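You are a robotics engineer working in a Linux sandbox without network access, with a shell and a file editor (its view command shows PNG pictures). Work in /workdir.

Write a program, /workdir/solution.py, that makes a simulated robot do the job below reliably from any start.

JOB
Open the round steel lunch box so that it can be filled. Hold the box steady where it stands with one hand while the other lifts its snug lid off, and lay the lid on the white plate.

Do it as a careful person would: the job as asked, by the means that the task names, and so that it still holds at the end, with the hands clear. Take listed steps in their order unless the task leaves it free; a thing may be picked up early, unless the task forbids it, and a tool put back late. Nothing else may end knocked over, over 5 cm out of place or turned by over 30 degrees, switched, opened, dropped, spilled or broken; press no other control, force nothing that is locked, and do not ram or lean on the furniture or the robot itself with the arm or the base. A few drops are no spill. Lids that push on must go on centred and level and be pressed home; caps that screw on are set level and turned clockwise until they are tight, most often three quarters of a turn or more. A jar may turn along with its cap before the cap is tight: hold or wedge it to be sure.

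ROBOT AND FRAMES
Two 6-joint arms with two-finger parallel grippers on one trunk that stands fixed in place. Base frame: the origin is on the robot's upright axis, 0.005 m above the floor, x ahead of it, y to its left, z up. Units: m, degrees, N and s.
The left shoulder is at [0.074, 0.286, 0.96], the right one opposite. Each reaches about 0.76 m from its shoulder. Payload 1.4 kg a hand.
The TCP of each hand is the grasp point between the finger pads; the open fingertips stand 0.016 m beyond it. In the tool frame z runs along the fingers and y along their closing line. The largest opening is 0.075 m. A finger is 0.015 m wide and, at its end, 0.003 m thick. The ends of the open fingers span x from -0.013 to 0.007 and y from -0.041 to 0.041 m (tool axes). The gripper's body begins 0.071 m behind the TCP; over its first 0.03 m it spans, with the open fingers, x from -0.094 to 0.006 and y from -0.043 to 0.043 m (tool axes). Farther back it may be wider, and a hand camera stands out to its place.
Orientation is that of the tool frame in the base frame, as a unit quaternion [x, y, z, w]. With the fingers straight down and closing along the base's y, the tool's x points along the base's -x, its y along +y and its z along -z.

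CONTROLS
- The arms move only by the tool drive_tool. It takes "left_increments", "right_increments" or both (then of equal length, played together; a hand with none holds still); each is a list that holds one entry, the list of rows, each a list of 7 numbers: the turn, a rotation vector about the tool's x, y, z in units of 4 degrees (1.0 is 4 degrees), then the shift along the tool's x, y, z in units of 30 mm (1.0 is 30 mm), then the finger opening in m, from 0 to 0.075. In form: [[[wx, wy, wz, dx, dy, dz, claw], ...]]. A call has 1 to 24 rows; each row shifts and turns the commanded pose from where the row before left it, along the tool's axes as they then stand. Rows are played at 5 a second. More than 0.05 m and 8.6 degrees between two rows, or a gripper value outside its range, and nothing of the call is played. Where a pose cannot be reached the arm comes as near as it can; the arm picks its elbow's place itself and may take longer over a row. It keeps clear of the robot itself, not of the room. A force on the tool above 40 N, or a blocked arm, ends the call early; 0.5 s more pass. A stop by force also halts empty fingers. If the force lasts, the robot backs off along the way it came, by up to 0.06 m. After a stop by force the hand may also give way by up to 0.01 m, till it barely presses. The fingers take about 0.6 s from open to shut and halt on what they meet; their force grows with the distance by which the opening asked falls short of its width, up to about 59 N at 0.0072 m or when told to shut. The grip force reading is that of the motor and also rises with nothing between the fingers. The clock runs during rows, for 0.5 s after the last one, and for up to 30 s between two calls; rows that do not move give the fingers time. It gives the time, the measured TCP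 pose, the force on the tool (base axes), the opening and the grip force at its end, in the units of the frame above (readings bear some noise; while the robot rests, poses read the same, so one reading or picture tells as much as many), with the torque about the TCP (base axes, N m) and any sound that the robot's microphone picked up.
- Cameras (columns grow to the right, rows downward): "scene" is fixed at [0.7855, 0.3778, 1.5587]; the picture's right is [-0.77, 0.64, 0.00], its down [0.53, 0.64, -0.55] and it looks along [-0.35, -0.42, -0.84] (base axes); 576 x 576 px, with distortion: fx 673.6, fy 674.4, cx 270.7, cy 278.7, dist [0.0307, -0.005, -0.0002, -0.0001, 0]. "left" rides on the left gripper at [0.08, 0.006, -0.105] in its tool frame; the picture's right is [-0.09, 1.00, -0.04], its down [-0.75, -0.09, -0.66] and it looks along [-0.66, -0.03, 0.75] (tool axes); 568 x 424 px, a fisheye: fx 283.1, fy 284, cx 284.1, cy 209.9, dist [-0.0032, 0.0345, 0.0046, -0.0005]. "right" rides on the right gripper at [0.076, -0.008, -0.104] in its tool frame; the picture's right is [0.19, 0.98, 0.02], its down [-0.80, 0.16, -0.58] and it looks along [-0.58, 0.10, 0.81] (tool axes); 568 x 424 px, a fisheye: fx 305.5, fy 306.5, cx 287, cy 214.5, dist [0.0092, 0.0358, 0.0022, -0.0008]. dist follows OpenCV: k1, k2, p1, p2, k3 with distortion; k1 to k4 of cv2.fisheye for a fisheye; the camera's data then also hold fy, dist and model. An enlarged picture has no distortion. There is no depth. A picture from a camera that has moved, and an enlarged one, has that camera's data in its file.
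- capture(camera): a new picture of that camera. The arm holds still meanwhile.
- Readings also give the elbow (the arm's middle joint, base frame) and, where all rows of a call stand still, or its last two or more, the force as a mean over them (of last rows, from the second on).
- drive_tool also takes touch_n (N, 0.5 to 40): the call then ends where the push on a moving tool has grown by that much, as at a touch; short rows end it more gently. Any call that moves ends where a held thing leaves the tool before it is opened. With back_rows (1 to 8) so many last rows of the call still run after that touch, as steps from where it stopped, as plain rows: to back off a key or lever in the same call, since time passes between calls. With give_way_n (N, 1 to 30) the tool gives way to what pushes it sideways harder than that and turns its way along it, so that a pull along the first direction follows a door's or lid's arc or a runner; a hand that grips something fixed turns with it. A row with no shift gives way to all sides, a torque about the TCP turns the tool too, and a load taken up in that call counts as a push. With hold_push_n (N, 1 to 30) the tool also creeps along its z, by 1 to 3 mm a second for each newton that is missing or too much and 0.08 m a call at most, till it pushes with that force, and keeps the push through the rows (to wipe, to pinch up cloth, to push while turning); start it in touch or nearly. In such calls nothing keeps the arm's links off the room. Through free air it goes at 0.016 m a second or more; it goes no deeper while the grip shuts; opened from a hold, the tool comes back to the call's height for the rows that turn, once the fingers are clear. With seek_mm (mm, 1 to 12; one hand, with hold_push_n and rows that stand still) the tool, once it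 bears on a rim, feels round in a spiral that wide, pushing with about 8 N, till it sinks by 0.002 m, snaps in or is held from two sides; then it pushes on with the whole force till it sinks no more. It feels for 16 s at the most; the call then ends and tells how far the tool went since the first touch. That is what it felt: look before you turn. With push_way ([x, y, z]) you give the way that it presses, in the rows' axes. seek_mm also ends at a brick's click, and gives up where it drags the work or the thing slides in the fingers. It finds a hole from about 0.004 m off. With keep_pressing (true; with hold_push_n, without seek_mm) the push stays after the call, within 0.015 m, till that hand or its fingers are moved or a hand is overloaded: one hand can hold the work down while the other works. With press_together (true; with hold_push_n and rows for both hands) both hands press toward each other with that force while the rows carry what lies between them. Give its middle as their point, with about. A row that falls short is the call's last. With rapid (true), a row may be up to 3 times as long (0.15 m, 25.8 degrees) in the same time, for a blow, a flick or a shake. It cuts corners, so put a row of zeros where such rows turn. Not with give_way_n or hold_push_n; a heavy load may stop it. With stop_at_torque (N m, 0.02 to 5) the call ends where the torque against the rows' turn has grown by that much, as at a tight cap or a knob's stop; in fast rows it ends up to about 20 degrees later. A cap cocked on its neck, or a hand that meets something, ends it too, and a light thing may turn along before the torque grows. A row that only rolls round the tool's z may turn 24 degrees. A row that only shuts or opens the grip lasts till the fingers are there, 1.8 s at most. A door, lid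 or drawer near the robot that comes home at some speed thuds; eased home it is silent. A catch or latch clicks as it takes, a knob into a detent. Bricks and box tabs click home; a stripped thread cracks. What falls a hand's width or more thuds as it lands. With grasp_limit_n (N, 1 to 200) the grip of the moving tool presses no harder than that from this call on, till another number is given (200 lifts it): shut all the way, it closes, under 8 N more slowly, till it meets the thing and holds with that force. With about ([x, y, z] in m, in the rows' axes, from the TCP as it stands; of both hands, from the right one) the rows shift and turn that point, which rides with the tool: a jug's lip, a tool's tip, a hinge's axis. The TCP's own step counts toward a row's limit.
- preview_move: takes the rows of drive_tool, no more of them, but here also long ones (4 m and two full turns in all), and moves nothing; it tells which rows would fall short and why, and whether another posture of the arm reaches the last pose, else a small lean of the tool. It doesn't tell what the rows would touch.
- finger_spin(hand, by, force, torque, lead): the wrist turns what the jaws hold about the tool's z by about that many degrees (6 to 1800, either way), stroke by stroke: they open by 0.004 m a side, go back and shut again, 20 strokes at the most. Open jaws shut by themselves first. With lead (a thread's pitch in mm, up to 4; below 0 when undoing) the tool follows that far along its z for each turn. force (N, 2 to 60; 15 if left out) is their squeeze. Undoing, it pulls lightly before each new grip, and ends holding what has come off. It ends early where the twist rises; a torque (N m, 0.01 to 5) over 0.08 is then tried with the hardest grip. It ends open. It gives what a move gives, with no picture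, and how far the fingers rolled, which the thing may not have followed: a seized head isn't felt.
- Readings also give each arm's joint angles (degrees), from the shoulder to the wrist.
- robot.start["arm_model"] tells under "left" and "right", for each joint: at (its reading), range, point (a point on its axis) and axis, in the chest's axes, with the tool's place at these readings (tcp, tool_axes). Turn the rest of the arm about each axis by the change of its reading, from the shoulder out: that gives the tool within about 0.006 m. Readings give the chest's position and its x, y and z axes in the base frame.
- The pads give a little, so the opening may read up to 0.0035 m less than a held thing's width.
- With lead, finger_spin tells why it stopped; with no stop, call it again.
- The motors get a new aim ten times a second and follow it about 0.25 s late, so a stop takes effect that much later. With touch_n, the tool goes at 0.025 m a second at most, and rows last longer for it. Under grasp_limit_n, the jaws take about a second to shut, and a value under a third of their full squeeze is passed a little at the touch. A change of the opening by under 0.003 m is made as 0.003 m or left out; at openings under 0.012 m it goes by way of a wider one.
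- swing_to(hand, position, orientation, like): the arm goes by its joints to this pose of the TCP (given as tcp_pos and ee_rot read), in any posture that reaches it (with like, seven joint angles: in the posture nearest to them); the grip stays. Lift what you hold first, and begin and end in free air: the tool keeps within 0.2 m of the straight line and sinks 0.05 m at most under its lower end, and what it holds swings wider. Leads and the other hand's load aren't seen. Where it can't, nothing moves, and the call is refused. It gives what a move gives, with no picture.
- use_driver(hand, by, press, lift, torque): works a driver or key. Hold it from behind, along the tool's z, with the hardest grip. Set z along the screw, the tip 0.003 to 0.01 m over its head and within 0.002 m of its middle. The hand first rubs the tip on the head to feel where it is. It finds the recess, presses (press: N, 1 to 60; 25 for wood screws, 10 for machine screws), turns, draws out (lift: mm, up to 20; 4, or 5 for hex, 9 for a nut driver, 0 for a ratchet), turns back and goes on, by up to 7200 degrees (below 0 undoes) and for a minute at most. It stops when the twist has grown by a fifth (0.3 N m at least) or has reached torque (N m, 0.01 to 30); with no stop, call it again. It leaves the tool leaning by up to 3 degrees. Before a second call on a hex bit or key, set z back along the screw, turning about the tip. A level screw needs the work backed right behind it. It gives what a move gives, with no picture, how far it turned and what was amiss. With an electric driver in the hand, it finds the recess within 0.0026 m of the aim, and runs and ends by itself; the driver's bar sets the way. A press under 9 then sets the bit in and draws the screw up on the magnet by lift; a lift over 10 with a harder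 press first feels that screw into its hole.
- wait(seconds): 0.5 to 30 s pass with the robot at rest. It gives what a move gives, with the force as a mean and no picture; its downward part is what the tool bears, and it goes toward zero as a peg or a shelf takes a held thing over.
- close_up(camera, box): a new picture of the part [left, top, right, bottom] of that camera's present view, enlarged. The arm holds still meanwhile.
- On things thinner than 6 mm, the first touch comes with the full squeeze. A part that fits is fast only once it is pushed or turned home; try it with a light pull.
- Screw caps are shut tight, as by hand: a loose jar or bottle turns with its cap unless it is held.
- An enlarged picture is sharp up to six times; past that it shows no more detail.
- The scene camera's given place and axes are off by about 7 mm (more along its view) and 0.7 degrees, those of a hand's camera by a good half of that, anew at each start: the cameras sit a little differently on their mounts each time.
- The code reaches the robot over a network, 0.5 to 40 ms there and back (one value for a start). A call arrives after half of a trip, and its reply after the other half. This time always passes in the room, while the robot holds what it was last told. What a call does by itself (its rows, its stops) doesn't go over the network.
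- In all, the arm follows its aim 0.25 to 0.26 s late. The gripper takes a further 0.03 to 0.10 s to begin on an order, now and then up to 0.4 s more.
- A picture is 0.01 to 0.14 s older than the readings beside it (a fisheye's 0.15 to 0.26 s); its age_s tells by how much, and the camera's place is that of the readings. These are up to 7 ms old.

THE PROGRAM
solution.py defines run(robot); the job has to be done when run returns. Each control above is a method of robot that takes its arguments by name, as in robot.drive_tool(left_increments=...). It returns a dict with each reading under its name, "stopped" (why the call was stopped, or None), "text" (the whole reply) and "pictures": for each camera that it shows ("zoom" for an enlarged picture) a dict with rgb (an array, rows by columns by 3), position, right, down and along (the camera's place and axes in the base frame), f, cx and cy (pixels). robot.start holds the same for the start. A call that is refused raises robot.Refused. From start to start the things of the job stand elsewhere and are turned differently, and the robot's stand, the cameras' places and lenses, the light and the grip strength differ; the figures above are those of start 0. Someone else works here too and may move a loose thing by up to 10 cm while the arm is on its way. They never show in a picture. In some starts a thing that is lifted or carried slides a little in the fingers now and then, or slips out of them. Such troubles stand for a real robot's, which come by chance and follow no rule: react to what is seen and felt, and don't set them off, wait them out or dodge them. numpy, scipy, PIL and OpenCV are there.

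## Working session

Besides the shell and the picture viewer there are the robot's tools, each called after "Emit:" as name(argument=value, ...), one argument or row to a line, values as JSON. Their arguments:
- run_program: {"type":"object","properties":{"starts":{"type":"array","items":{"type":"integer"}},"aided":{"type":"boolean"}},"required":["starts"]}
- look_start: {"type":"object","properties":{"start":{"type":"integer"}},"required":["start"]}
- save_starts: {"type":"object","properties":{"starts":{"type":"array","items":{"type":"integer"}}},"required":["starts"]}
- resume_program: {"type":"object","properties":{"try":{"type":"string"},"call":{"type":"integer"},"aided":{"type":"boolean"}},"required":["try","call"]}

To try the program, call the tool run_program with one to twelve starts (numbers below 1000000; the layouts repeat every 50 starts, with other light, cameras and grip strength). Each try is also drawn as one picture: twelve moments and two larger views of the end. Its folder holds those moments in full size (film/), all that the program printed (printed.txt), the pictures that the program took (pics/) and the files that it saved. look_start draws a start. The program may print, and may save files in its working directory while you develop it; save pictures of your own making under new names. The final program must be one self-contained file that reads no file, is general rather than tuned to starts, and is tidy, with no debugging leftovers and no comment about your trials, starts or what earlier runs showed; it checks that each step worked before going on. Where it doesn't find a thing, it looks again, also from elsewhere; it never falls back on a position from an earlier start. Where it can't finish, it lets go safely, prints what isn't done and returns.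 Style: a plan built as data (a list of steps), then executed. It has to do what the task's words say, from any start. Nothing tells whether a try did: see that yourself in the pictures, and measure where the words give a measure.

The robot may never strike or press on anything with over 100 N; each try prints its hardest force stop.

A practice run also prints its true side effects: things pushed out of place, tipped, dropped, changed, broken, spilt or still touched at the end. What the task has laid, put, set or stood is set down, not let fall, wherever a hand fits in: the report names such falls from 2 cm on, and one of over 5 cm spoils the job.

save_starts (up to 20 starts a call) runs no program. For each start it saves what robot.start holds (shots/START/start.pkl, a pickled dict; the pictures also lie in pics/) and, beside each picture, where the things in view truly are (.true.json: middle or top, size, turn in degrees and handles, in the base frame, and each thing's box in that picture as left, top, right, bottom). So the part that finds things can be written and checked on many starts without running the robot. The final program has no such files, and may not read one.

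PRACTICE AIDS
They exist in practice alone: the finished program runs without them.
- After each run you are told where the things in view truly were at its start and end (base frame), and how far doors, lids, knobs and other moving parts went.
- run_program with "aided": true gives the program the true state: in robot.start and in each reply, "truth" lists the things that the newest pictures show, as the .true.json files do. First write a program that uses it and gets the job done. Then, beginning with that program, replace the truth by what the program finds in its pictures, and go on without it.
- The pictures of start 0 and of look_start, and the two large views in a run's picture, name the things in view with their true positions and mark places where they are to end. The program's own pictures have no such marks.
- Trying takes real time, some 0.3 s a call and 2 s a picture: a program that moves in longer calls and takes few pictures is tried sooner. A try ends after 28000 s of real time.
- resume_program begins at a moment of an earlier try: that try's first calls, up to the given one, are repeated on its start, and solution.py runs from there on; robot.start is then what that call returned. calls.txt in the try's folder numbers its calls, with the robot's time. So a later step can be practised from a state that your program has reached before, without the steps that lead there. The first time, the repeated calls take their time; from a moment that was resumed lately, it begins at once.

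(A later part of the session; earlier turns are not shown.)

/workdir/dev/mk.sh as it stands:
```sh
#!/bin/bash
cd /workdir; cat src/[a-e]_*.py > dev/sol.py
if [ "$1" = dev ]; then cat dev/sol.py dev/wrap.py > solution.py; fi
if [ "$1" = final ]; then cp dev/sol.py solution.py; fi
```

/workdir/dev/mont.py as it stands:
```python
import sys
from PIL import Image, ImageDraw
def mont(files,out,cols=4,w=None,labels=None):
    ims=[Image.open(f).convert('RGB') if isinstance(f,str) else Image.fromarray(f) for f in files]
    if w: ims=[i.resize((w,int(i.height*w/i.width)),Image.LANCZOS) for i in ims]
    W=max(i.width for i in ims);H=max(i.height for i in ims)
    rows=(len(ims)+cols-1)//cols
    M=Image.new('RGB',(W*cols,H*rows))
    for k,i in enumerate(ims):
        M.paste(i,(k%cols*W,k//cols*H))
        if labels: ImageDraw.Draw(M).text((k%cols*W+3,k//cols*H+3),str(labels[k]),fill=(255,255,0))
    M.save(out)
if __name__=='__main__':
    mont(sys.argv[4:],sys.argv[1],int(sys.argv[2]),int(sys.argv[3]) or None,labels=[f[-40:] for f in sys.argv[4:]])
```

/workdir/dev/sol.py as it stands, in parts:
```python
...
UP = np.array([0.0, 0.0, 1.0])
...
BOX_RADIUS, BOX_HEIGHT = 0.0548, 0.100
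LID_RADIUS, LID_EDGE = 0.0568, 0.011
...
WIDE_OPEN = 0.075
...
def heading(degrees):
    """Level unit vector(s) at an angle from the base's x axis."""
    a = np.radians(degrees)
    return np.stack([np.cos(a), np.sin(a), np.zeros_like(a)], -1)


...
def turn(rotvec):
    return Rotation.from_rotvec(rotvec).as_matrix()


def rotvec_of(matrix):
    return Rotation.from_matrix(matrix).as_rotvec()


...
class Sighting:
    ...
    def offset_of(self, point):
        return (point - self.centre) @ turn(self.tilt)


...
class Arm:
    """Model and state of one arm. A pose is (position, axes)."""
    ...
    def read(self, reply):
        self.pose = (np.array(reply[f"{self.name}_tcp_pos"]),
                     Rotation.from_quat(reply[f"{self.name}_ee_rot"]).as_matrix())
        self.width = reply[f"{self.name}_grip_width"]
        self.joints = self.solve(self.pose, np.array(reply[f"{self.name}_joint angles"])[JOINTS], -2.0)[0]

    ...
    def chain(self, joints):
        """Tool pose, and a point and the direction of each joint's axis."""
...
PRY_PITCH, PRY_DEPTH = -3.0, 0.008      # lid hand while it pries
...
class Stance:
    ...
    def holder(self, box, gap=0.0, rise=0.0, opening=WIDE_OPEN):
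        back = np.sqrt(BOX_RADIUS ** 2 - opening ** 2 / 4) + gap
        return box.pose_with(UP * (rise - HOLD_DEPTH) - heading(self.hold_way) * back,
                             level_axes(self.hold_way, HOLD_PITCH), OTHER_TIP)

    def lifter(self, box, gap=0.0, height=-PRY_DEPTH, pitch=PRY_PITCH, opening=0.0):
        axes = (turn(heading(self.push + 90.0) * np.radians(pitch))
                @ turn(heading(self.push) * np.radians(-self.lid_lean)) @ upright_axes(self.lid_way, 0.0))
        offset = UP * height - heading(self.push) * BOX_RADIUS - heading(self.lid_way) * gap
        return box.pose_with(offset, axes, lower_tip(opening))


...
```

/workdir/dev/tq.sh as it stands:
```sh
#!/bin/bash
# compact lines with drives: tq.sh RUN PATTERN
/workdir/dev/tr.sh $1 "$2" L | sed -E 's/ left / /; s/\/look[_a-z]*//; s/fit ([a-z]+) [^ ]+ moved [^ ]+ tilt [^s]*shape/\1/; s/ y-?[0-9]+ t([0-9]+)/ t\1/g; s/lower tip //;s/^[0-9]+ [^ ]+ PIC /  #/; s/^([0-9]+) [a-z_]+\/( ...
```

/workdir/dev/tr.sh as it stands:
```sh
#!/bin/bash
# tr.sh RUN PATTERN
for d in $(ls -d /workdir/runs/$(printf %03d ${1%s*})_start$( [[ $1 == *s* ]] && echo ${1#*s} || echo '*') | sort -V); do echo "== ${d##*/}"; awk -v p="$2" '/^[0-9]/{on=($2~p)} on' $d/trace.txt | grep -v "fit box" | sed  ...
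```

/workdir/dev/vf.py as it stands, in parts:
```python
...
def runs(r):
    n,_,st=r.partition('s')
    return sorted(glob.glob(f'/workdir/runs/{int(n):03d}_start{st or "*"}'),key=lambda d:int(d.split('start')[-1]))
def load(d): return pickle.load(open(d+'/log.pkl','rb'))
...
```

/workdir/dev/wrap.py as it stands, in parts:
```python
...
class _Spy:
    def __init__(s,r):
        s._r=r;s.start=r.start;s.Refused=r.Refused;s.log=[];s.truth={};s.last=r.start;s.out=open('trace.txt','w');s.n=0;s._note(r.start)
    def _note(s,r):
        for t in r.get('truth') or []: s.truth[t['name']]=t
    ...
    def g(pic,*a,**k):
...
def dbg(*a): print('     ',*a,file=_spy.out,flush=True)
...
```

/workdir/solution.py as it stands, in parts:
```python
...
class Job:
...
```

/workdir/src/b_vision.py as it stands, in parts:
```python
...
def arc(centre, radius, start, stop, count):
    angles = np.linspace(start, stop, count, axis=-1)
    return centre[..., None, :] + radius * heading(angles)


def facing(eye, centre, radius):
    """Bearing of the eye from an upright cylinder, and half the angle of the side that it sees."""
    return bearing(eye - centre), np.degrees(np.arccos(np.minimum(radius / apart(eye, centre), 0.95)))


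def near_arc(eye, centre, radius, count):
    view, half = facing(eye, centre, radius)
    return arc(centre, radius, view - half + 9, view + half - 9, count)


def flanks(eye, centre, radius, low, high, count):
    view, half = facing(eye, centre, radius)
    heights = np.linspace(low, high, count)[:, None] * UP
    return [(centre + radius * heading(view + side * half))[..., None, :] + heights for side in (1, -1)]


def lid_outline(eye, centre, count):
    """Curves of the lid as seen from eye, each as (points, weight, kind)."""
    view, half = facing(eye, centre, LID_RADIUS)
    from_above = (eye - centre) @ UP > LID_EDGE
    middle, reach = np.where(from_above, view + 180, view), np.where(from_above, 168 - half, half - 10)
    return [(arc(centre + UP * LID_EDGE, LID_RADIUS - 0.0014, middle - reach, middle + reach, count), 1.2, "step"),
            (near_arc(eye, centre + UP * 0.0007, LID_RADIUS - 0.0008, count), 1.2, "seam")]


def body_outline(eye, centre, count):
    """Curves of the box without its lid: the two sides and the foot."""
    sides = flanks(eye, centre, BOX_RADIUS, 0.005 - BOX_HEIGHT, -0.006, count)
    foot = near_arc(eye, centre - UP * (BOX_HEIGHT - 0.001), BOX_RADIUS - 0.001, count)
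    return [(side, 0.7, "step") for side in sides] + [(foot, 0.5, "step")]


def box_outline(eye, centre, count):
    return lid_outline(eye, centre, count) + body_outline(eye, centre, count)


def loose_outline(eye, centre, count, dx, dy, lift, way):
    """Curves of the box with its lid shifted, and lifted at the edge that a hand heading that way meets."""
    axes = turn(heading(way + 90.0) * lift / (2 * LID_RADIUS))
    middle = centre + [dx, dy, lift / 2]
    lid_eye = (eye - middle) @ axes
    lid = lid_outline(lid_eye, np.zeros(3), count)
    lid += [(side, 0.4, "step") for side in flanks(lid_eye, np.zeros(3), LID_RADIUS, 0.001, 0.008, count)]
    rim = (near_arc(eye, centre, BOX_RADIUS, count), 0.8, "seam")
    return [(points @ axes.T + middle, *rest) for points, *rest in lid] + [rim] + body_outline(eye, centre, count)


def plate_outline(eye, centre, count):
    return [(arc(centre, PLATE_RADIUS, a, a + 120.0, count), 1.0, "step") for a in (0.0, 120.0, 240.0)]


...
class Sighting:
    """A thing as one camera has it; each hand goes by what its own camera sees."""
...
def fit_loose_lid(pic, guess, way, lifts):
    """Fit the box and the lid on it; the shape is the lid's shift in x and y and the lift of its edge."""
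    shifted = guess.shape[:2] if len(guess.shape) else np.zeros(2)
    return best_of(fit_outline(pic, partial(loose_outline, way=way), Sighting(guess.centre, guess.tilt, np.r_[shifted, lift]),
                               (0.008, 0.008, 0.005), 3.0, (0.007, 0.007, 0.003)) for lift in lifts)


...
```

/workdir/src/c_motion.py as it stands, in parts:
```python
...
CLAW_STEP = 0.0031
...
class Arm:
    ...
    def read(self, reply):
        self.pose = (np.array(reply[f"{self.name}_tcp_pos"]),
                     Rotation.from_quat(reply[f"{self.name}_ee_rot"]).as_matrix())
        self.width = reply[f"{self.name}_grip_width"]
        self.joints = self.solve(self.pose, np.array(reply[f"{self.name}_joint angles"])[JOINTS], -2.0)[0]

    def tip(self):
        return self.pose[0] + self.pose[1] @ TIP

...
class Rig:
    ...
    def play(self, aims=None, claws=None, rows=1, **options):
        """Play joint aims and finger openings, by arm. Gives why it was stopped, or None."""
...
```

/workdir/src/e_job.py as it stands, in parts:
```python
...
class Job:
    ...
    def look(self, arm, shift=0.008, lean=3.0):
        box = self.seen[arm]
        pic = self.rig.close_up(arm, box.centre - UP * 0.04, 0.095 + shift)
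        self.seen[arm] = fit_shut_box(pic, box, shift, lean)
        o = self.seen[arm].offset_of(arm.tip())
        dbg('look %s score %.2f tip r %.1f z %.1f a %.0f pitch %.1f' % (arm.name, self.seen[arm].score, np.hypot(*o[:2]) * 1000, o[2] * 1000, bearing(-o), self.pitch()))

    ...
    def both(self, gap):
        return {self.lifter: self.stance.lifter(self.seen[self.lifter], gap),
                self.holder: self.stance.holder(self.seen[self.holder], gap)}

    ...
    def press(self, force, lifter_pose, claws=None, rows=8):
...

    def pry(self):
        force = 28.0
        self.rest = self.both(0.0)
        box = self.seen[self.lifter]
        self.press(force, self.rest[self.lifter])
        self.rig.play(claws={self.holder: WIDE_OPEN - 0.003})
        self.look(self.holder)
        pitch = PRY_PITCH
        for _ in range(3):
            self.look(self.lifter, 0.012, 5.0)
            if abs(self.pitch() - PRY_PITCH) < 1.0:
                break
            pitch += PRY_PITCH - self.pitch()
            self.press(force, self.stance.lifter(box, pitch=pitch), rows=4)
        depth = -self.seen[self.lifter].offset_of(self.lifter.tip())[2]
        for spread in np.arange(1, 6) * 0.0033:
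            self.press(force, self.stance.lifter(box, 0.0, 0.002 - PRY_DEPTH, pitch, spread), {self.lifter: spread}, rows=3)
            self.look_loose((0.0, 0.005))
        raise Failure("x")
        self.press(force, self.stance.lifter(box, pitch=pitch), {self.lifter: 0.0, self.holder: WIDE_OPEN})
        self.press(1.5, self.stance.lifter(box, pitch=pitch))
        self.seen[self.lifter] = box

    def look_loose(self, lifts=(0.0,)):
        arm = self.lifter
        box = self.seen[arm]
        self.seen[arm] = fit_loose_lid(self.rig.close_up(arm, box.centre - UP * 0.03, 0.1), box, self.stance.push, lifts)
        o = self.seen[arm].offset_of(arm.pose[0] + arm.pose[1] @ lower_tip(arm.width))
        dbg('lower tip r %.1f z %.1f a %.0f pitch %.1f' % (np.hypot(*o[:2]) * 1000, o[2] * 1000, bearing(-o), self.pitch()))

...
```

View /workdir/dev/m1.png

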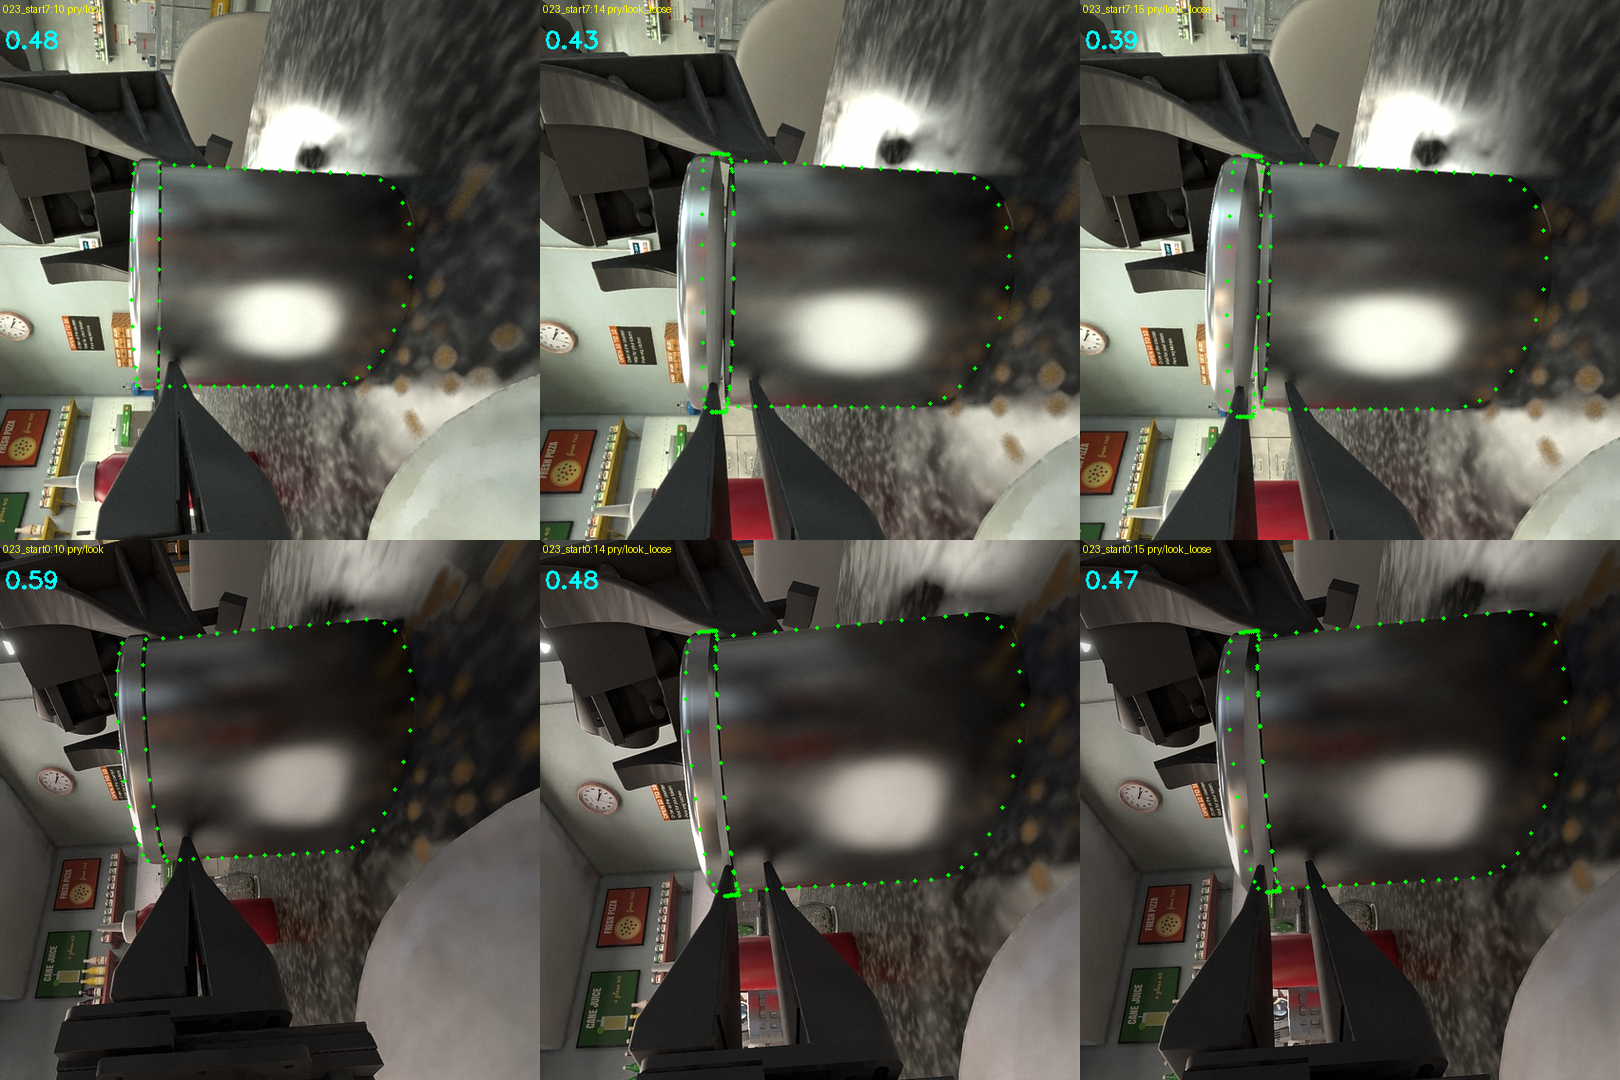

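```bash
cd /workdir && python3 - <<'E'
p='src/b_vision.py'
s=open(p).read()
a=s.index("def lid_outline");b=s.index("def plate_outline")
s=s[:a]+'''def lid_outline(eye, centre, count):
    """Curves of the lid as seen from eye, each as (points, weight, kind): top, lower edge and sides."""
    view, half = facing(eye, centre, LID_RADIUS)
    from_above = (eye - centre) @ UP > LID_EDGE
    middle, reach = np.where(from_above, view + 180, view), np.where(from_above, 168 - half, half - 10)
    return [(arc(centre + UP * LID_EDGE, LID_RADIUS - 0.0014, middle - reach, middle + reach, count), 1.2, "step"),
            (near_arc(eye, centre + UP * 0.001, LID_RADIUS, count), 0.7, "step"),
            *[(side, 0.25, "step") for side in flanks(eye, centre, LID_RADIUS, 0.0015, 0.008, count)]]


def body_outline(eye, centre, count):
    """Curves of the box without its lid: the dark rim, the foot and the sides."""
    return [(near_arc(eye, centre + UP * 0.0004, BOX_RADIUS + 0.0006, count), 1.2, "seam"),
            (near_arc(eye, centre - UP * (BOX_HEIGHT - 0.001), BOX_RADIUS - 0.001, count), 0.5, "step"),
            *[(side, 0.7, "step") for side in flanks(eye, centre, BOX_RADIUS, 0.005 - BOX_HEIGHT, -0.006, count)]]


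def box_outline(eye, centre, count):
    return lid_outline(eye, centre, count)[:1] + body_outline(eye, centre, count)


def loose_outline(eye, centre, count, dx, dy, lift, way):
    """Curves of the box with its lid shifted, and lifted at the edge that a hand heading that way meets."""
    axes = turn(heading(way + 90.0) * lift / (2 * LID_RADIUS))
    middle = centre + [dx, dy, lift / 2]
    lid = lid_outline((eye - middle) @ axes, np.zeros(3), count)
    return [(points @ axes.T + middle, *rest) for points, *rest in lid] + body_outline(eye, centre, count)


'''+s[b:]
open(p,'w').write(s)
E
bash dev/mk.sh dev
cat > dev/t7.py <<'E'
import sys,os,re
sys.path.insert(0,os.path.dirname(__file__))
from vf import *
from multiprocessing import Pool
def job(a):
    d,i=a;e=load(d)[i];name,kw,g,r=e['fits'][-1]
    s=fit_loose_lid(e['pic'],Sighting(g['centre'],g['tilt']),kw['way'],(0,.005,.01))
    T=e['truth'];dl=(np.array(T['lunch box lid']['centre'])-T['steel lunch box']['centre'])*1000
    return f"{d.split('/')[-1]}:{i} true {dl.round()} t{T['lunch box lid']['tilt']}/{T['steel lunch box']['tilt']} fit {(s.shape*1000).round(1)} {s.score:.2f}"
if __name__=='__main__':
    J=[(d,i) for a in sys.argv[1:] for d in runs(a) for i,e in enumerate(load(d)) if e['fits'] and e['fits'][-1][0]=='loose_outline']
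    print('\n'.join(Pool(2).map(job,J)))
E
export OMP_NUM_THREADS=1 OPENBLAS_NUM_THREADS=1; time python3 dev/t7.py 22 23
```

```text
022_start7:12 true [ 0. -3. 57.] t2/2 fit [-1.7  2.3 -0.3] 0.47
022_start7:13 true [ 0.  0. 57.] t0/0 fit [ 0.6  0.  -0.2] 0.45
022_start7:14 true [ 0.  1. 57.] t0/0 fit [ 2.  -1.2 -0.8] 0.45
022_start7:15 true [ 0. -3. 57.] t3/3 fit [ 2.6 -2.6  0.3] 0.39
022_start7:16 true [ 1. -6. 56.] t6/6 fit [ 2.3 -3.7  0.3] 0.33
023_start0:11 true [ 0.  0. 58.] t0/0 fit [ 0.1 -0.6  0.4] 0.58
023_start0:12 true [ 0.  0. 58.] t0/0 fit [-0.3  0.3  0.1] 0.56
023_start0:13 true [ 0.  0. 58.] t0/0 fit [-0.  -0.7  0.5] 0.52
023_start0:14 true [ 0. -1. 60.] t1/0 fit [-0.1 -1.2  3. ] 0.53
023_start0:15 true [ 0. -1. 61.] t3/0 fit [ 0.6 -0.8  6.5] 0.52
023_start7:11 true [ 0. -1. 59.] t1/1 fit [-1.6  4.7  1.6] 0.48
023_start7:12 true [ 0.  0. 60.] t1/0 fit [-2.1  4.8 -1.2] 0.45
023_start7:13 true [ 1.  0. 61.] t3/0 fit [ 0.6 -1.3  6.7] 0.50
023_start7:14 true [ 1.  0. 62.] t5/0 fit [-0.6  3.2 10.8] 0.47
023_start7:15 true [ 1.  0. 63.] t6/0 fit [ 0.4  0.1 12.9] 0.46
023_start11:12 true [ 0.  0. 57.] t0/0 fit [-1.3 -0.2 -0.9] 0.41
023_start11:13 true [ 0.  0. 57.] t0/0 fit [ 0.1 -0.5 -0.6] 0.42
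023_start11:14 true [ 0.  0. 58.] t0/0 fit [ 0.6 -0.8 -0.4] 0.42
023_start11:15 true [ 0.  0. 58.] t0/0 fit [ 0.2 -0.2 -0.6] 0.43
023_start11:16 true [ 0.  0. 58.] t0/0 fit [-0.2  0.1 -0.7] 0.43
real	0m8.915s
user	0m14.146s
sys	0m1.793s
```

```bash
cd /workdir && python3 - <<'E'
p='src/c_motion.py'
s=open(p).read()
s=s.replace("""        self.width = reply[f"{self.name}_grip_width"]
""","""        self.width = reply[f"{self.name}_grip_width"]
        self.force = np.array(reply[f"{self.name}_contact_force"])
""")
open(p,'w').write(s)
p='src/e_job.py'
s=open(p).read()
a=s.index("    def pry(self):");b=s.index("    def look_loose")
s=s[:a]+'''    def squeeze(self):
        """How hard the hands press the box between them."""
        return (self.holder.force - self.lifter.force) @ heading(self.stance.push) / 2

    def pry(self):
        wanted = 26.0
        force = wanted
        self.rest = self.both(0.0)
        box = self.seen[self.lifter]
        self.press(force, self.rest[self.lifter])
        self.rig.play(claws={self.holder: WIDE_OPEN - CLAW_STEP})
        for _ in range(2):
            dbg('squeeze', self.squeeze())
            if self.squeeze() < wanted - 2:
                force *= min(wanted / max(self.squeeze(), 1.0), 1.35)
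                self.press(force, self.rest[self.lifter], rows=4)
        dbg('squeeze', self.squeeze(), force)
        pitch = PRY_PITCH
        for _ in range(3):
            self.look(self.lifter, 0.012, 5.0)
            if abs(self.pitch() - PRY_PITCH) < 1.0:
                break
            pitch += PRY_PITCH - self.pitch()
            self.press(force, self.stance.lifter(box, pitch=pitch), rows=4)
        depth = -self.seen[self.lifter].offset_of(self.lifter.tip())[2]
        spread = depth + 0.004
        self.press(force, self.stance.lifter(box, 0.0, 0.002 - PRY_DEPTH, pitch, spread), {self.lifter: spread}, rows=10)
        self.look_loose((0.0, 0.005, 0.01))
        self.press(force, self.stance.lifter(box, pitch=pitch), {self.lifter: 0.0, self.holder: WIDE_OPEN})
        self.press(1.5, self.stance.lifter(box, pitch=pitch))
        self.seen[self.lifter] = box

'''+s[b:]
open(p,'w').write(s)
E
bash dev/mk.sh dev
```

```text
(no output)
```

Emit:
run_program(
  starts=[7,0,11],
  aided=true,
)

```text
start 7: the program ran to its end; ended at 72 s after 52 calls; force stops 0; side effects: none; picture: runs/024_start7/film.png
truly, at the start (base frame, m): steel lunch box middle [0.533, 0.045, 0.804], turned 81.0 degrees; snack plate middle [0.491, 0.248, 0.763], turned 5.0 degrees; lunch box lid middle [0.533, 0.045, 0.862], turned 81.0 degrees
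truly, at the end (base frame, m): steel lunch box middle [0.531, 0.045, 0.804], turned 70.0 degrees; snack plate middle [0.491, 0.249, 0.763], turned 5.0 degrees; lunch box lid middle [0.504, 0.241, 0.765], turned 104.0 degrees; nozzle cap middle [0.747, 0.087, 0.941], turned 36.0 degrees; ketchup bottle middle [0.747, 0.087, 0.834], turned 36.0 degrees; jar cap middle [0.831, 0.061, 0.827], turned 150.0 degrees; oregano jar middle [0.831, 0.061, 0.785], turned 150.0 degrees; jar cap middle [0.811, 0.196, 0.827], turned 25.0 degrees; chilli flakes jar middle [0.811, 0.196, 0.785], turned 25.0 degrees; spoon middle [0.9, 0.108, 0.838], turned -95.0 degrees; fork middle [0.88, 0.151, 0.838], turned 144.0 degrees

start 0: the program ran to its end; ended at 65 s after 51 calls; force stops 0; side effects: none; picture: runs/024_start0/film.png
truly, at the start (base frame, m): steel lunch box middle [0.601, -0.083, 0.79], turned -58.0 degrees; snack plate middle [0.572, 0.115, 0.749], turned -5.0 degrees; lunch box lid middle [0.601, -0.083, 0.848], turned -58.0 degrees
truly, at the end (base frame, m): steel lunch box middle [0.605, -0.086, 0.79], turned -60.0 degrees; snack plate middle [0.572, 0.115, 0.749], turned -5.0 degrees; lunch box lid middle [0.585, 0.11, 0.751], turned -16.0 degrees; nozzle cap middle [0.832, -0.095, 0.927], turned 19.0 degrees; ketchup bottle middle [0.832, -0.095, 0.82], turned 19.0 degrees; jar cap middle [0.875, -0.168, 0.813], turned 170.0 degrees; oregano jar middle [0.875, -0.168, 0.771], turned 170.0 degrees; spoon middle [0.943, -0.104, 0.823], turned -134.0 degrees; jar cap middle [0.893, 0.005, 0.813], turned 48.0 degrees; chilli flakes jar middle [0.893, 0.005, 0.771], turned 48.0 degrees; fork middle [0.954, -0.057, 0.824],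 turned 106.0 degrees; cutlery holder middle [0.962, -0.084, 0.797], turned -34.0 degrees; spoon middle [0.988, -0.091, 0.823], turned -14.0 degrees

start 11: the program ran to its end; ended at 72 s after 43 calls; force stops 0; side effects: none; picture: runs/024_start11/film.png
truly, at the start (base frame, m): steel lunch box middle [0.717, -0.053, 0.799], turned 0.0 degrees; snack plate middle [0.614, 0.139, 0.759], turned -4.0 degrees
truly, at the end (base frame, m): steel lunch box middle [0.704, -0.044, 0.799], turned -4.0 degrees; snack plate middle [0.625, 0.153, 0.759], turned 5.0 degrees; nozzle cap middle [0.757, 0.055, 0.936], turned 3.0 degrees; ketchup bottle middle [0.757, 0.055, 0.829], turned 3.0 degrees; lunch box lid middle [0.704, -0.045, 0.859], turned -4.0 degrees; jar cap middle [0.824, 0.001, 0.823], turned -122.0 degrees; jar cap middle [0.86, 0.139, 0.823], turned 61.0 degrees; oregano jar middle [0.824, 0.001, 0.78], turned -122.0 degrees; chilli flakes jar middle [0.86, 0.139, 0.78], turned 61.0 degrees; fork middle [0.92, 0.057, 0.833], turned 149.0 degrees; spoon middle [0.944, 0.015, 0.833], turned -90.0 degrees; cutlery holder middle [0.944, 0.042, 0.807], turned 10.0 degrees; spoon middle [0.968, 0.056, 0.833], turned 30.0 degrees; fan of folded napkins middle [1.026, 0.094, 0.81], turned 91.0 degrees; fan of folded napkins middle [1.042, 0.048, 0.815], turned 91.0 degrees; napkin holder middle [1.034, 0.071, 0.79], turned 91.0 degrees
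  [stop] 18 pry/press stopped in row 2 (left hand): the arm was blocked (arm near the other arm); the commanded 
  [stop] 19 pry/press stopped in row 5 (left hand): the arm was blocked (arm near the other arm); the commanded 
FAILURE no lid
```

```bash
cd /workdir && dev/tq.sh 24 'pry|draw|grip|lift'
```

```text
== 024_start0
17 press L 597,-21,827 F -3,24,2 w0.0 g42 
18 pry t22 L 598,-21,827 F -0,24,1 w0.0 g42 | squeeze 22.937405510233184
19 press L 597,-23,827 F -4,28,2 w0.0 g42 | squeeze 27.236035323174686 | squeeze 27.236035323174686 29.47151105204172 | #9 box 602,-85,790 t0 lid 602,-85,848 t0 | 0.63 tip r 56.2 z -10.8 a -93 pitch -2.9
21 press L 597,-22,834 F 6,24,-2 w14.9 g0 | #10 box 603,-85,790 t0 lid 603,-86,851 t3 | loose -0,1,6 0.52 | r 55.9 z -11.1 a -92 pitch -3.4
23 press L 598,-24,831 F -6,28,3 w0.0 g45 
24 press L 604,-14,828 F 0,1,-0 w0.0 g45 
25 draw_out t33 L 601,10,830 F -0,-0,0 w0.0 g45 
26 draw_out t35 L 602,-6,867 F -5,3,-0 w70.0 g0 | #11 box 604,-85,790 t0 lid 604,-85,849 t0 | loose 1,-1,-0 0.52 | r 69.6 z -11.7 a -91 pitch 11.9
28 draw_out t36 L 605,-20,871 F -7,3,3 w70.0 g0 | #12 box 605,-85,790 t0 lid 605,-86,849 t0 | loose 0,1,1 0.47 | r 55.8 z -5.9 a -94 pitch 11.0
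30 draw_out t40 L 608,-21,871 F -4,3,1 w34.4 g1 | #13 box 605,-86,790 t0 lid 605,-88,853 t7 | loose -1,3,12 0.36 | r 53.9 z 12.0 a -95 pitch 10.1
32 grip_lid t42 L 606,-45,866 F -2,1,1 w34.4 g0 | #14 box 605,-86,790 t0 lid 604,-91,852 t6 | loose -4,3,10 0.36 | r 31.3 z 7.2 a -92 pitch 11.1
34 grip_lid t46 L 607,-45,869 F 0,1,2 w11.5 g51 
35 lift_off t48 L 608,-20,905 F 13,-5,-4 w11.5 g51 | #15 box 605,-86,790 t0 lid 604,-71,893 t14 | lid  0.57
37 lift_off t49 L 608,-20,904 F 7,-2,-2 w11.5 g51 
38 lift_off t50 L 608,-20,904 F 7,-3,-3 w11.5 g51 
== 024_start7
16 press L 536,111,845 F 5,22,-3 w0.0 g42 
17 pry t21 L 536,111,845 F 3,20,0 w0.0 g42 | squeeze 20.6
18 press L 536,109,845 F -0,27,-0 w0.0 g42 | squeeze 26.700000000000003 | squeeze 26.700000000000003 32.81553398058252 | #9 box 532,45,804 t1 lid 532,45,863 t1 | 0.50 tip r 55.2 z -4.8 a -102 pitch -5.7
20 press L 538,108,847 F 4,27,-3 w0.0 g42 | #10 box 533,45,804 t1 lid 533,44,863 t1 | 0.46 tip r 54.7 z -5.2 a -103 pitch -3.2
22 press L 540,108,848 F 4,26,-3 w9.5 g0 | #11 box 532,45,804 t0 lid 532,44,865 t2 | loose 1,-0,5 0.50 | r 55.1 z -7.9 a -105 pitch -2.4
24 press L 540,107,848 F -2,27,3 w0.0 g41 
25 press L 535,117,845 F -0,1,2 w0.0 g42 
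26 draw_out t35 L 525,138,838 F 0,0,1 w0.0 g42 
27 draw_out t36 L 535,124,881 F 2,0,-5 w70.0 g0 | #12 box 530,46,804 t0 lid 530,45,863 t0 | loose 1,-2,-0 0.57 | r 68.0 z -11.2 a -96 pitch 10.8
29 draw_out t38 L 527,110,882 F 4,1,-2 w70.0 g0 | #13 box 530,46,804 t0 lid 530,45,863 t0 | loose 1,-1,-0 0.55 | r 55.2 z -8.4 a -89 pitch 11.3
31 draw_out t41 L 527,109,881 F 2,0,-3 w34.3 g0 | #14 box 531,45,804 t0 lid 531,44,866 t5 | loose 0,-0,9 0.44 | r 52.1 z 7.8 a -87 pitch 11.5
33 grip_lid t44 L 530,88,879 F -3,1,2 w34.3 g0 | #15 box 531,45,804 t0 lid 532,38,866 t6 | loose -5,-3,10 0.41 | r 29.9 z 6.8 a -89 pitch 11.1
35 grip_lid t52 L 532,87,880 F 1,0,0 w11.6 g54 
36 lift_off t54 L 530,115,918 F -0,0,-3 w11.6 g54 | #16 box 531,45,804 t0 lid 529,62,909 t14 | lid  0.53
38 lift_off t56 L 530,115,918 F -0,-1,-3 w11.6 g53 
39 lift_off t57 L 530,115,918 F -1,-1,-3 w11.6 g54 
== 024_start11
16 press L 696,4,847 F -12,22,3 w0.0 g39 
17 pry t22 L 696,5,847 F -9,23,2 w0.0 g40 | squeeze 22.88154823380697
18 press L 706,18,845 F -2,3,1 w0.0 g39 STOP 2 (left hand): the arm was blocked (arm near the other arm) | squeeze 2.6592213570028425
19 press L 706,19,846 F -5,3,3 w0.0 g38 STOP 5 (left hand): the arm was blocked (arm near the other arm) | squeeze 2.6736118971851264 39.88366480602279 | #9 box 720,-48,800 t0 lid 720,-48,858 t0 | 0.50 tip r 57.9 z -6.2 a -86 pitch -4.7
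21 press L 702,10,848 F 3,19,-2 w0.0 g38 | #10 box 720,-48,799 t0 lid 720,-48,858 t0 | 0.46 tip r 56.4 z -5.6 a -84 pitch -2.9
23 press L 700,10,850 F 4,18,-3 w9.1 g0 | #11 box 717,-48,800 t0 lid 717,-49,860 t1 | loose -4,-1,4 0.46 | r 55.4 z -7.6 a -86 pitch -2.9
25 press L 703,12,846 F 4,17,-2 w0.0 g39 
26 press L 721,100,827 F -1,0,-1 w0.0 g40 
27 draw_out t37 L 709,121,830 F -3,1,0 w0.0 g39 
28 draw_out t40 L 723,115,869 F -1,0,-2 w69.5 g0 
29 draw_out t42 L 720,104,874 F -2,1,1 w69.5 g0 
30 draw_out t44 L 718,97,872 F -4,1,0 w69.5 g0 
31 draw_out t46 L 718,94,867 F -7,2,2 w69.5 g0 | #12 box 704,-44,799 t0 lid 704,-45,859 t0 | loose 2,-1,-0 0.29 | r 141.4 z -18.9 a -93 pitch 10.4
33 draw_out t52 L 722,78,861 F -8,1,2 w69.5 g0 | #13 box 704,-44,799 t0 lid 704,-45,859 t0 | loose 0,-1,0 0.32 | r 122.2 z -26.6 a -96 pitch 8.7
35 draw_out t55 L 723,78,861 F -6,1,3 w34.2 g0 | #14 box 704,-44,799 t0 lid 704,-45,859 t0 | loose 1,-1,-0 0.34 | r 118.1 z -9.6 a -99 pitch 8.4
37 grip_lid t61 L 718,60,863 F -13,2,4 w34.2 g0 | #15 box 704,-44,799 t0 lid 704,-45,859 t0 | loose -0,-4,9 0.34 | r 99.7 z -8.4 a -98 pitch 9.8
39 grip_lid t64 L 718,58,864 F 1,0,0 w0.0 g37 
40 lift_off t67 L 713,86,908 F 2,0,-3 w0.0 g37 | #16 box 704,-44,799 t0 lid 704,-45,859 t0 | lid  0.28
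42 lift_off t70 L 713,86,908 F 1,0,-2 w0.0 g37 
43 lift_off t72 L 713,86,908 F 1,0,-2 w0.0 g38 
```

```bash
cd /workdir && cat > dev/t8.py <<'E'
import sys,os
sys.path.insert(0,os.path.dirname(__file__))
from vf import *
np.set_printoptions(precision=1,suppress=True,linewidth=170)
d=runs(sys.argv[1])[0];st=int(d.split('start')[-1])
S=pickle.load(open(f'/workdir/shots/{st%50}/start.pkl','rb'))
A={n:Arm(S,n) for n in('left','right')}
for n,name,q0,aims,q1,r in pickle.load(open(d+'/j.pkl','rb')):
    if int(sys.argv[2])<=n<=int(sys.argv[3]):
        a=A[name];pc,Rc=a.chain(aims[-1])[0];p,R=a.chain(q1)[0]
        print(n,name[0],'q',q1,'aim-q',aims[-1]-q1,'off',(pc-p)*1000,'rot %.0f'%np.degrees(np.linalg.norm(rotvec_of(Rc@R.T))),'STOP' if r else '')
print(A['left'].low,A['left'].high)
E
python3 dev/t8.py 24s11 15 26; python3 dev/t8.py 24s0 17 19; python3 dev/t8.py 24s7 18 18;  python3 dev/t8.py 23s11 18 18; grep -h blocked runs/024_start11/trace.txt | cut -c100-
```

```text
15 l q [ 12.6  94.7  34.8 -43.1  52.8  94.2] aim-q [ 0.1  0.2  0.8 -0.4  0.   0.1] off [-2.5 -1.1 -6.8] rot 1 
15 r q [  6.9  84.2  18.2  24.5  33.8 -33.5] aim-q [ 0.2  1.1 -1.4  0.7  0.1 -0. ] off [-0.9  2.2 -4.6] rot 0 
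16 l q [ 13.7  94.1  35.8 -44.4  52.3  94.5] aim-q [ 9.7 -0.8 -0.8  1.  -5.  -0.6] off [ -70.8 -107.2   10.1] rot 15 
16 r q [  8.1  84.7  18.6  22.6  33.2 -33.2] aim-q [ 11.7   4.6  -7.9   6.6 -15.3   1.3] off [-101.3  136.4    9.6] rot 26 
18 l q [ 12.8  94.   36.4 -44.4  54.6  94.4] aim-q [12.1 -0.8 -1.5  1.2 -8.8 -0.3] off [ -95.4 -135.7   14.6] rot 21 STOP
18 r q [  7.7  83.5  19.9  23.5  36.4 -33.8] aim-q [ 13.9   5.7  -9.2   5.3 -20.2   1.9] off [-121.   164.3   15.9] rot 32 STOP
19 l q [ 13.   93.1  38.7 -46.4  56.   94.6] aim-q [ 16.3  -0.2  -4.    3.4 -11.9  -0.7] off [-133.8 -178.2   17.5] rot 28 STOP
19 r q [  7.9  82.1  23.1  21.6  37.  -33.2] aim-q [ 18.9   7.2 -12.4   7.6 -27.3   2.1] off [-172.6  207.9   27.3] rot 44 STOP
21 l q [ 13.6  92.6  38.6 -45.2  54.8  93.9] aim-q [ 15.7  -1.7  -1.6   3.7 -11.   -1.9] off [-129.1 -168.8   16.6] rot 27 
21 r q [  8.8  80.1  28.5  16.6  35.2 -31.9] aim-q [ 18.    9.2 -17.8  12.5 -25.5   0.6] off [-166.6  194.7   27.2] rot 41 
23 l q [ 13.5  91.1  41.  -45.9  54.8  93.3] aim-q [ 15.5  -1.8  -2.3   4.1 -10.5  -1.3] off [-125.1 -168.    21.8] rot 26 
23 r q [  8.8  79.8  28.5  17.9  35.3 -32.6] aim-q [ 17.9   6.8 -12.5   8.2 -25.2   1.2] off [-162.6  195.2   27.9] rot 41 
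25 l q [ 13.5  90.9  41.6 -45.4  56.1  93.2] aim-q [ 15.5  -0.1  -4.8   3.4 -11.4  -0.8] off [-126.  -169.4   21.4] rot 27 
25 r q [  8.9  81.2  25.4  20.3  34.5 -33.2] aim-q [ 17.8   5.4  -9.5   5.7 -24.7   1.6] off [-161.1  192.9   28.3] rot 40 
26 l q [  6.   89.7  48.2 -49.5  55.4  93.2] aim-q [  7.1   2.5 -10.2   7.   -3.3  -1. ] off [-22.4 -88.6  19.1] rot 11 
26 r q [ -0.   66.2  53.9   4.3  40.5 -32.8] aim-q [  7.6  23.  -43.4  24.   -7.9  -0.9] off [-12.4 102.4 -12.5] rot 15 
[-148.  -88.    2.  -88.    2. -118.] [173. 118. 175.  88. 178. 118.]
17 l q [ 15.4  88.9  50.7 -53.9  28.7  91.4] aim-q [ 9.5 -0.7 -0.6  0.2 -1.6 -0.4] off [-62.1 -84.6   9.6] rot 11 
17 r q [  3.9  66.7  52.2  42.8  22.5 -68.6] aim-q [ 8.8 -0.2 -0.5 -2.3 -9.9 -0.1] off [-35.9  94.4  29.2] rot 16 
19 l q [ 15.6  89.1  50.3 -53.7  28.7  91.3] aim-q [10.7 -1.  -0.3  0.  -2.  -0.2] off [-72.6 -94.4  11.4] rot 13 
19 r q [  4.1  66.7  51.9  43.2  22.8 -68.6] aim-q [  9.9  -0.3  -0.3  -3.5 -11.7  -0.3] off [-41.5 106.9  34.8] rot 18 
[-148.  -88.    2.  -88.    2. -118.] [173. 118. 175.  88. 178. 118.]
18 l q [  2.5  68.4  96.9 -77.   22.9  99.4] aim-q [ 9.9 -0.1 -0.1  0.9 -4.  -1.1] off [-51.2 -77.7  -1.4] rot 14 
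18 r q [ 19.2  49.6  84.7   2.   26.4 -45.9] aim-q [ 9.6 -0.9 -1.5 -6.4 -9.3 -0.9] off [-58.4  88.5  43. ] rot 20 
[-148.  -88.    2.  -88.    2. -118.] [173. 118. 175.  88. 178. 118.]
18 l q [ 13.6  95.2  33.7 -43.6  51.7  94.6] aim-q [10.6 -1.3  0.6  0.2 -4.7 -0.5] off [ -77.9 -115.7    9.2] rot 15 
18 r q [  8.1  83.4  21.7  21.   33.6 -32.9] aim-q [ 12.7   2.7  -4.6   4.8 -16.5   0.6] off [-108.4  147.    15.2] rot 28 
[-148.  -88.    2.  -88.    2. -118.] [173. 118. 175.  88. 178. 118.]
 (left hand): the arm was blocked (arm near the other arm); the commanded pose is now the measured one
 (left hand): the arm was blocked (arm near the other arm); the commanded pose is now the measured one
```

```bash
cd /workdir && python3 - <<'E'
p='dev/wrap.py'
s=open(p).read()
s=s.replace("                s.last=r\n","                s.last=r;open('texts.txt','a').write(f'#{s.n} {list(r)}\\n'+r['text']+'\\n')\n")
open(p,'w').write(s)
E
bash dev/mk.sh dev
cat >> solution.py <<'E'
def _run(robot):
    job = Job(robot)
    for step in (job.survey, job.hover, job.close_in): step()
    job.rest=job.both(0.0)
    for f in (22,24,26,28,30,32,34,36):
        if job.press(f,job.rest[job.lifter],rows=6 if f==22 else 1): break
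    for f in (20,30,40,1.5):
        job.press(f,job.rest[job.lifter],rows=5)
E
```

```text
(no output)
```

Emit:
run_program(
  starts=[11],
  aided=true,
)

```text
start 11: the program ran to its end; ended at 30 s after 23 calls; force stops 0; side effects: tiffin was pushed out of place; picture: runs/025_start11/film.png
truly, at the start (base frame, m): steel lunch box middle [0.717, -0.053, 0.799], turned 0.0 degrees; snack plate middle [0.614, 0.139, 0.759], turned -4.0 degrees
truly, at the end (base frame, m): steel lunch box middle [0.678, 0.013, 0.81], turned 24.0 degrees; snack plate middle [0.614, 0.139, 0.759], turned -4.0 degrees; ketchup bottle middle [0.759, 0.061, 0.829], turned -5.0 degrees; lunch box lid middle [0.684, 0.002, 0.867], turned 24.0 degrees; nozzle cap middle [0.759, 0.061, 0.936], turned -5.0 degrees; jar cap middle [0.824, 0.001, 0.823], turned -122.0 degrees; oregano jar middle [0.824, 0.001, 0.78], turned -122.0 degrees; jar cap middle [0.86, 0.139, 0.823], turned 61.0 degrees; chilli flakes jar middle [0.86, 0.139, 0.78], turned 61.0 degrees; fork middle [0.92, 0.057, 0.833], turned 149.0 degrees; spoon middle [0.944, 0.015, 0.833], turned -90.0 degrees; cutlery holder middle [0.944, 0.042, 0.807], turned 10.0 degrees; spoon middle [0.968, 0.056, 0.833], turned 30.0 degrees; fan of folded napkins middle [1.026, 0.094, 0.81], turned 91.0 degrees; napkin holder middle [1.034, 0.071, 0.79], turned 91.0 degrees; fan of folded napkins middle [1.042, 0.048, 0.815], turned 91.0 degrees
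  [stop] 19 press stopped in row 1 (left hand): the arm was blocked (hand on something outside); the command
  [stop] 21 press stopped in row 3 (left hand): the arm was blocked (hand on something outside); the command
```

```bash
cd /workdir && dev/tr.sh 25 press; grep -vE "^(left_|right_|clock|chest|truth)" runs/025_start11/texts.txt | sed -n '/^#16/,$p' | sed -E "s/\['clock.*//" | cut -c1-400; grep '^#17' runs/025_start11/texts.txt; grep Stance runs/025_start11/trace.txt
```

```text
== 025_start11
17 press t22 L 692,3,845 F 4,16,-4 w0.0 g39 | R 697,-85,838 F 6,-18,-3 w74.9 g0 
18 press t23 L 693,2,846 F 9,19,-5 w0.0 g39 | R 697,-84,838 F 10,-20,-0 w75.2 g0 
19 press t23 L 701,13,843 F -1,2,0 w0.0 g40 | R 702,-94,833 F -7,-2,2 w74.9 g0 STOP 1 (left hand): the arm was blocked (hand on something outside)
20 press t25 L 695,3,850 F 9,16,-6 w0.0 g39 | R 697,-86,835 F -8,-19,0 w75.2 g1 
21 press t26 L 703,14,846 F -5,3,1 w0.0 g39 | R 701,-93,830 F -12,-3,1 w74.9 g0 STOP 3 (left hand): the arm was blocked (hand on something outside)
22 press t27 L 680,-28,891 F 2,15,1 w0.0 g38 | R 688,-99,823 F -13,-16,-1 w74.9 g1 
23 press t30 L 715,62,850 F 2,1,-0 w0.0 g39 | R 710,-254,853 F -3,0,-0 w74.9 g0 
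#16 ['stopped', 'text', 'clock', 'left_tcp_pos', 'left_ee_rot', 'left_contact_force', 'left_wrist_torque', 'left_grip_width', 'left_grip_force', 'left_joint angles', 'left_elbow', 'right_tcp_pos', 'right_ee_rot', 'right_contact_force', 'right_wrist_torque', 'right_grip_width', 'right_grip_force', 'right_joint angles', 'right_elbow', "left joints allow a turn about the tool's z of", "right joints a
left joints allow a turn about the tool's z of: [210.0, -20.0]
right joints allow a turn about the tool's z of: [0.0, -80.0]
#17 ['stopped', 'text', 'clock', 'left_tcp_pos', 'left_ee_rot', 'left_contact_force', 'left_wrist_torque', 'left_grip_width', 'left_grip_force', 'left_joint angles', 'left_elbow', 'right_tcp_pos', 'right_ee_rot', 'right_contact_force', 'right_wrist_torque', 'right_grip_width', 'right_grip_force', 'right_joint angles', 'right_elbow', "left joints allow a turn about the tool's z of", "right joints a
left joints allow a turn about the tool's z of: [10.0, -20.0]
right joints allow a turn about the tool's z of: [0.0, -80.0]
#18 ['stopped', 'text', 'clock', 'left_tcp_pos', 'left_ee_rot', 'left_contact_force', 'left_wrist_torque', 'left_grip_width', 'left_grip_force', 'left_joint angles', 'left_elbow', 'right_tcp_pos', 'right_ee_rot', 'right_contact_force', 'right_wrist_torque', 'right_grip_width', 'right_grip_force', 'right_joint angles', 'right_elbow', "left joints allow a turn about the tool's z of", "right joints a
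left joints allow a turn about the tool's z of: [10.0, 0.0]
right joints allow a turn about the tool's z of: [0.0, 0.0]
#19 ['stopped', 'text', 'clock', 'left_tcp_pos', 'left_ee_rot', 'left_contact_force', 'left_wrist_torque', 'left_grip_width', 'left_grip_force', 'left_joint angles', 'left_elbow', 'right_tcp_pos', 'right_ee_rot', 'right_contact_force', 'right_wrist_torque', 'right_grip_width', 'right_grip_force', 'right_joint angles', 'right_elbow', "left joints allow a turn about the tool's z of", "right joints a
left joints allow a turn about the tool's z of: [210.0, -20.0]
right joints allow a turn about the tool's z of: [0.0, -80.0]
stops so far: 1
stopped in row 1 (left hand): the arm was blocked (hand on something outside); the commanded pose is now the measured one
#20 ['stopped', 'text', 'clock', 'left_tcp_pos', 'left_ee_rot', 'left_contact_force', 'left_wrist_torque', 'left_grip_width', 'left_grip_force', 'left_joint angles', 'left_elbow', 'right_tcp_pos', 'right_ee_rot', 'right_contact_force', 'right_wrist_torque', 'right_grip_width', 'right_grip_force', 'right_joint angles', 'right_elbow', "left joints allow a turn about the tool's z of", "right joints a
left joints allow a turn about the tool's z of: [30.0, -20.0]
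right joints allow a turn about the tool's z of: [0.0, -80.0]
stops so far: 1
#21 ['stopped', 'text', 'clock', 'left_tcp_pos', 'left_ee_rot', 'left_contact_force', 'left_wrist_torque', 'left_grip_width', 'left_grip_force', 'left_joint angles', 'left_elbow', 'right_tcp_pos', 'right_ee_rot', 'right_contact_force', 'right_wrist_torque', 'right_grip_width', 'right_grip_force', 'right_joint angles', 'right_elbow', "left joints allow a turn about the tool's z of", "right joints a
left joints allow a turn about the tool's z of: [210.0, -20.0]
right joints allow a turn about the tool's z of: [0.0, -80.0]
stops so far: 2
stopped in row 3 (left hand): the arm was blocked (hand on something outside); the commanded pose is now the measured one
#22 ['stopped', 'text', 'clock', 'left_tcp_pos', 'left_ee_rot', 'left_contact_force', 'left_wrist_torque', 'left_grip_width', 'left_grip_force', 'left_joint angles', 'left_elbow', 'left hand out of reach, approached as far as the arm can', 'right_tcp_pos', 'right_ee_rot', 'right_contact_force', 'right_wrist_torque', 'right_grip_width', 'right_grip_force', 'right_joint angles', 'right_elbow', 'righ
left hand out of reach, approached as far as the arm can: row 4 (row 4: the arm would meet the other arm; short by 0.024 m and 3.0 degrees)
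right hand out of reach, approached as far as the arm can: row 4 (row 4: the arm would meet the other arm; short by 0.017 m and 3.0 degrees)
left joints allow a turn about the tool's z of: [210.0, -20.0]
right joints allow a turn about the tool's z of: [0.0, -80.0]
stops so far: 2
#23 ['stopped', 'text', 'clock', 'left_tcp_pos', 'left_ee_rot', 'left_contact_force', 'left_wrist_torque', 'left_grip_width', 'left_grip_force', 'left_joint angles', 'left_elbow', 'right_tcp_pos', 'right_ee_rot', 'right_contact_force', 'right_wrist_torque', 'right_grip_width', 'right_grip_force', 'right_joint angles', 'right_elbow', "left joints allow a turn about the tool's z of", "right joints a
left joints allow a turn about the tool's z of: [210.0, -20.0]
right joints allow a turn about the tool's z of: [150.0, -80.0]
stops so far: 2
#17 ['stopped', 'text', 'clock', 'left_tcp_pos', 'left_ee_rot', 'left_contact_force', 'left_wrist_torque', 'left_grip_width', 'left_grip_force', 'left_joint angles', 'left_elbow', 'right_tcp_pos', 'right_ee_rot', 'right_contact_force', 'right_wrist_torque', 'right_grip_width', 'right_grip_force', 'right_joint angles', 'right_elbow', "left joints allow a turn about the tool's z of", "right joints allow a turn about the tool's z of", 'chest position', 'chest axes', 'truth', 'pictures']
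      Stance(push=np.float64(-80.0), lid_way=np.float64(-50.0), lid_lean=0.0, hold_way=np.float64(70.0))
```

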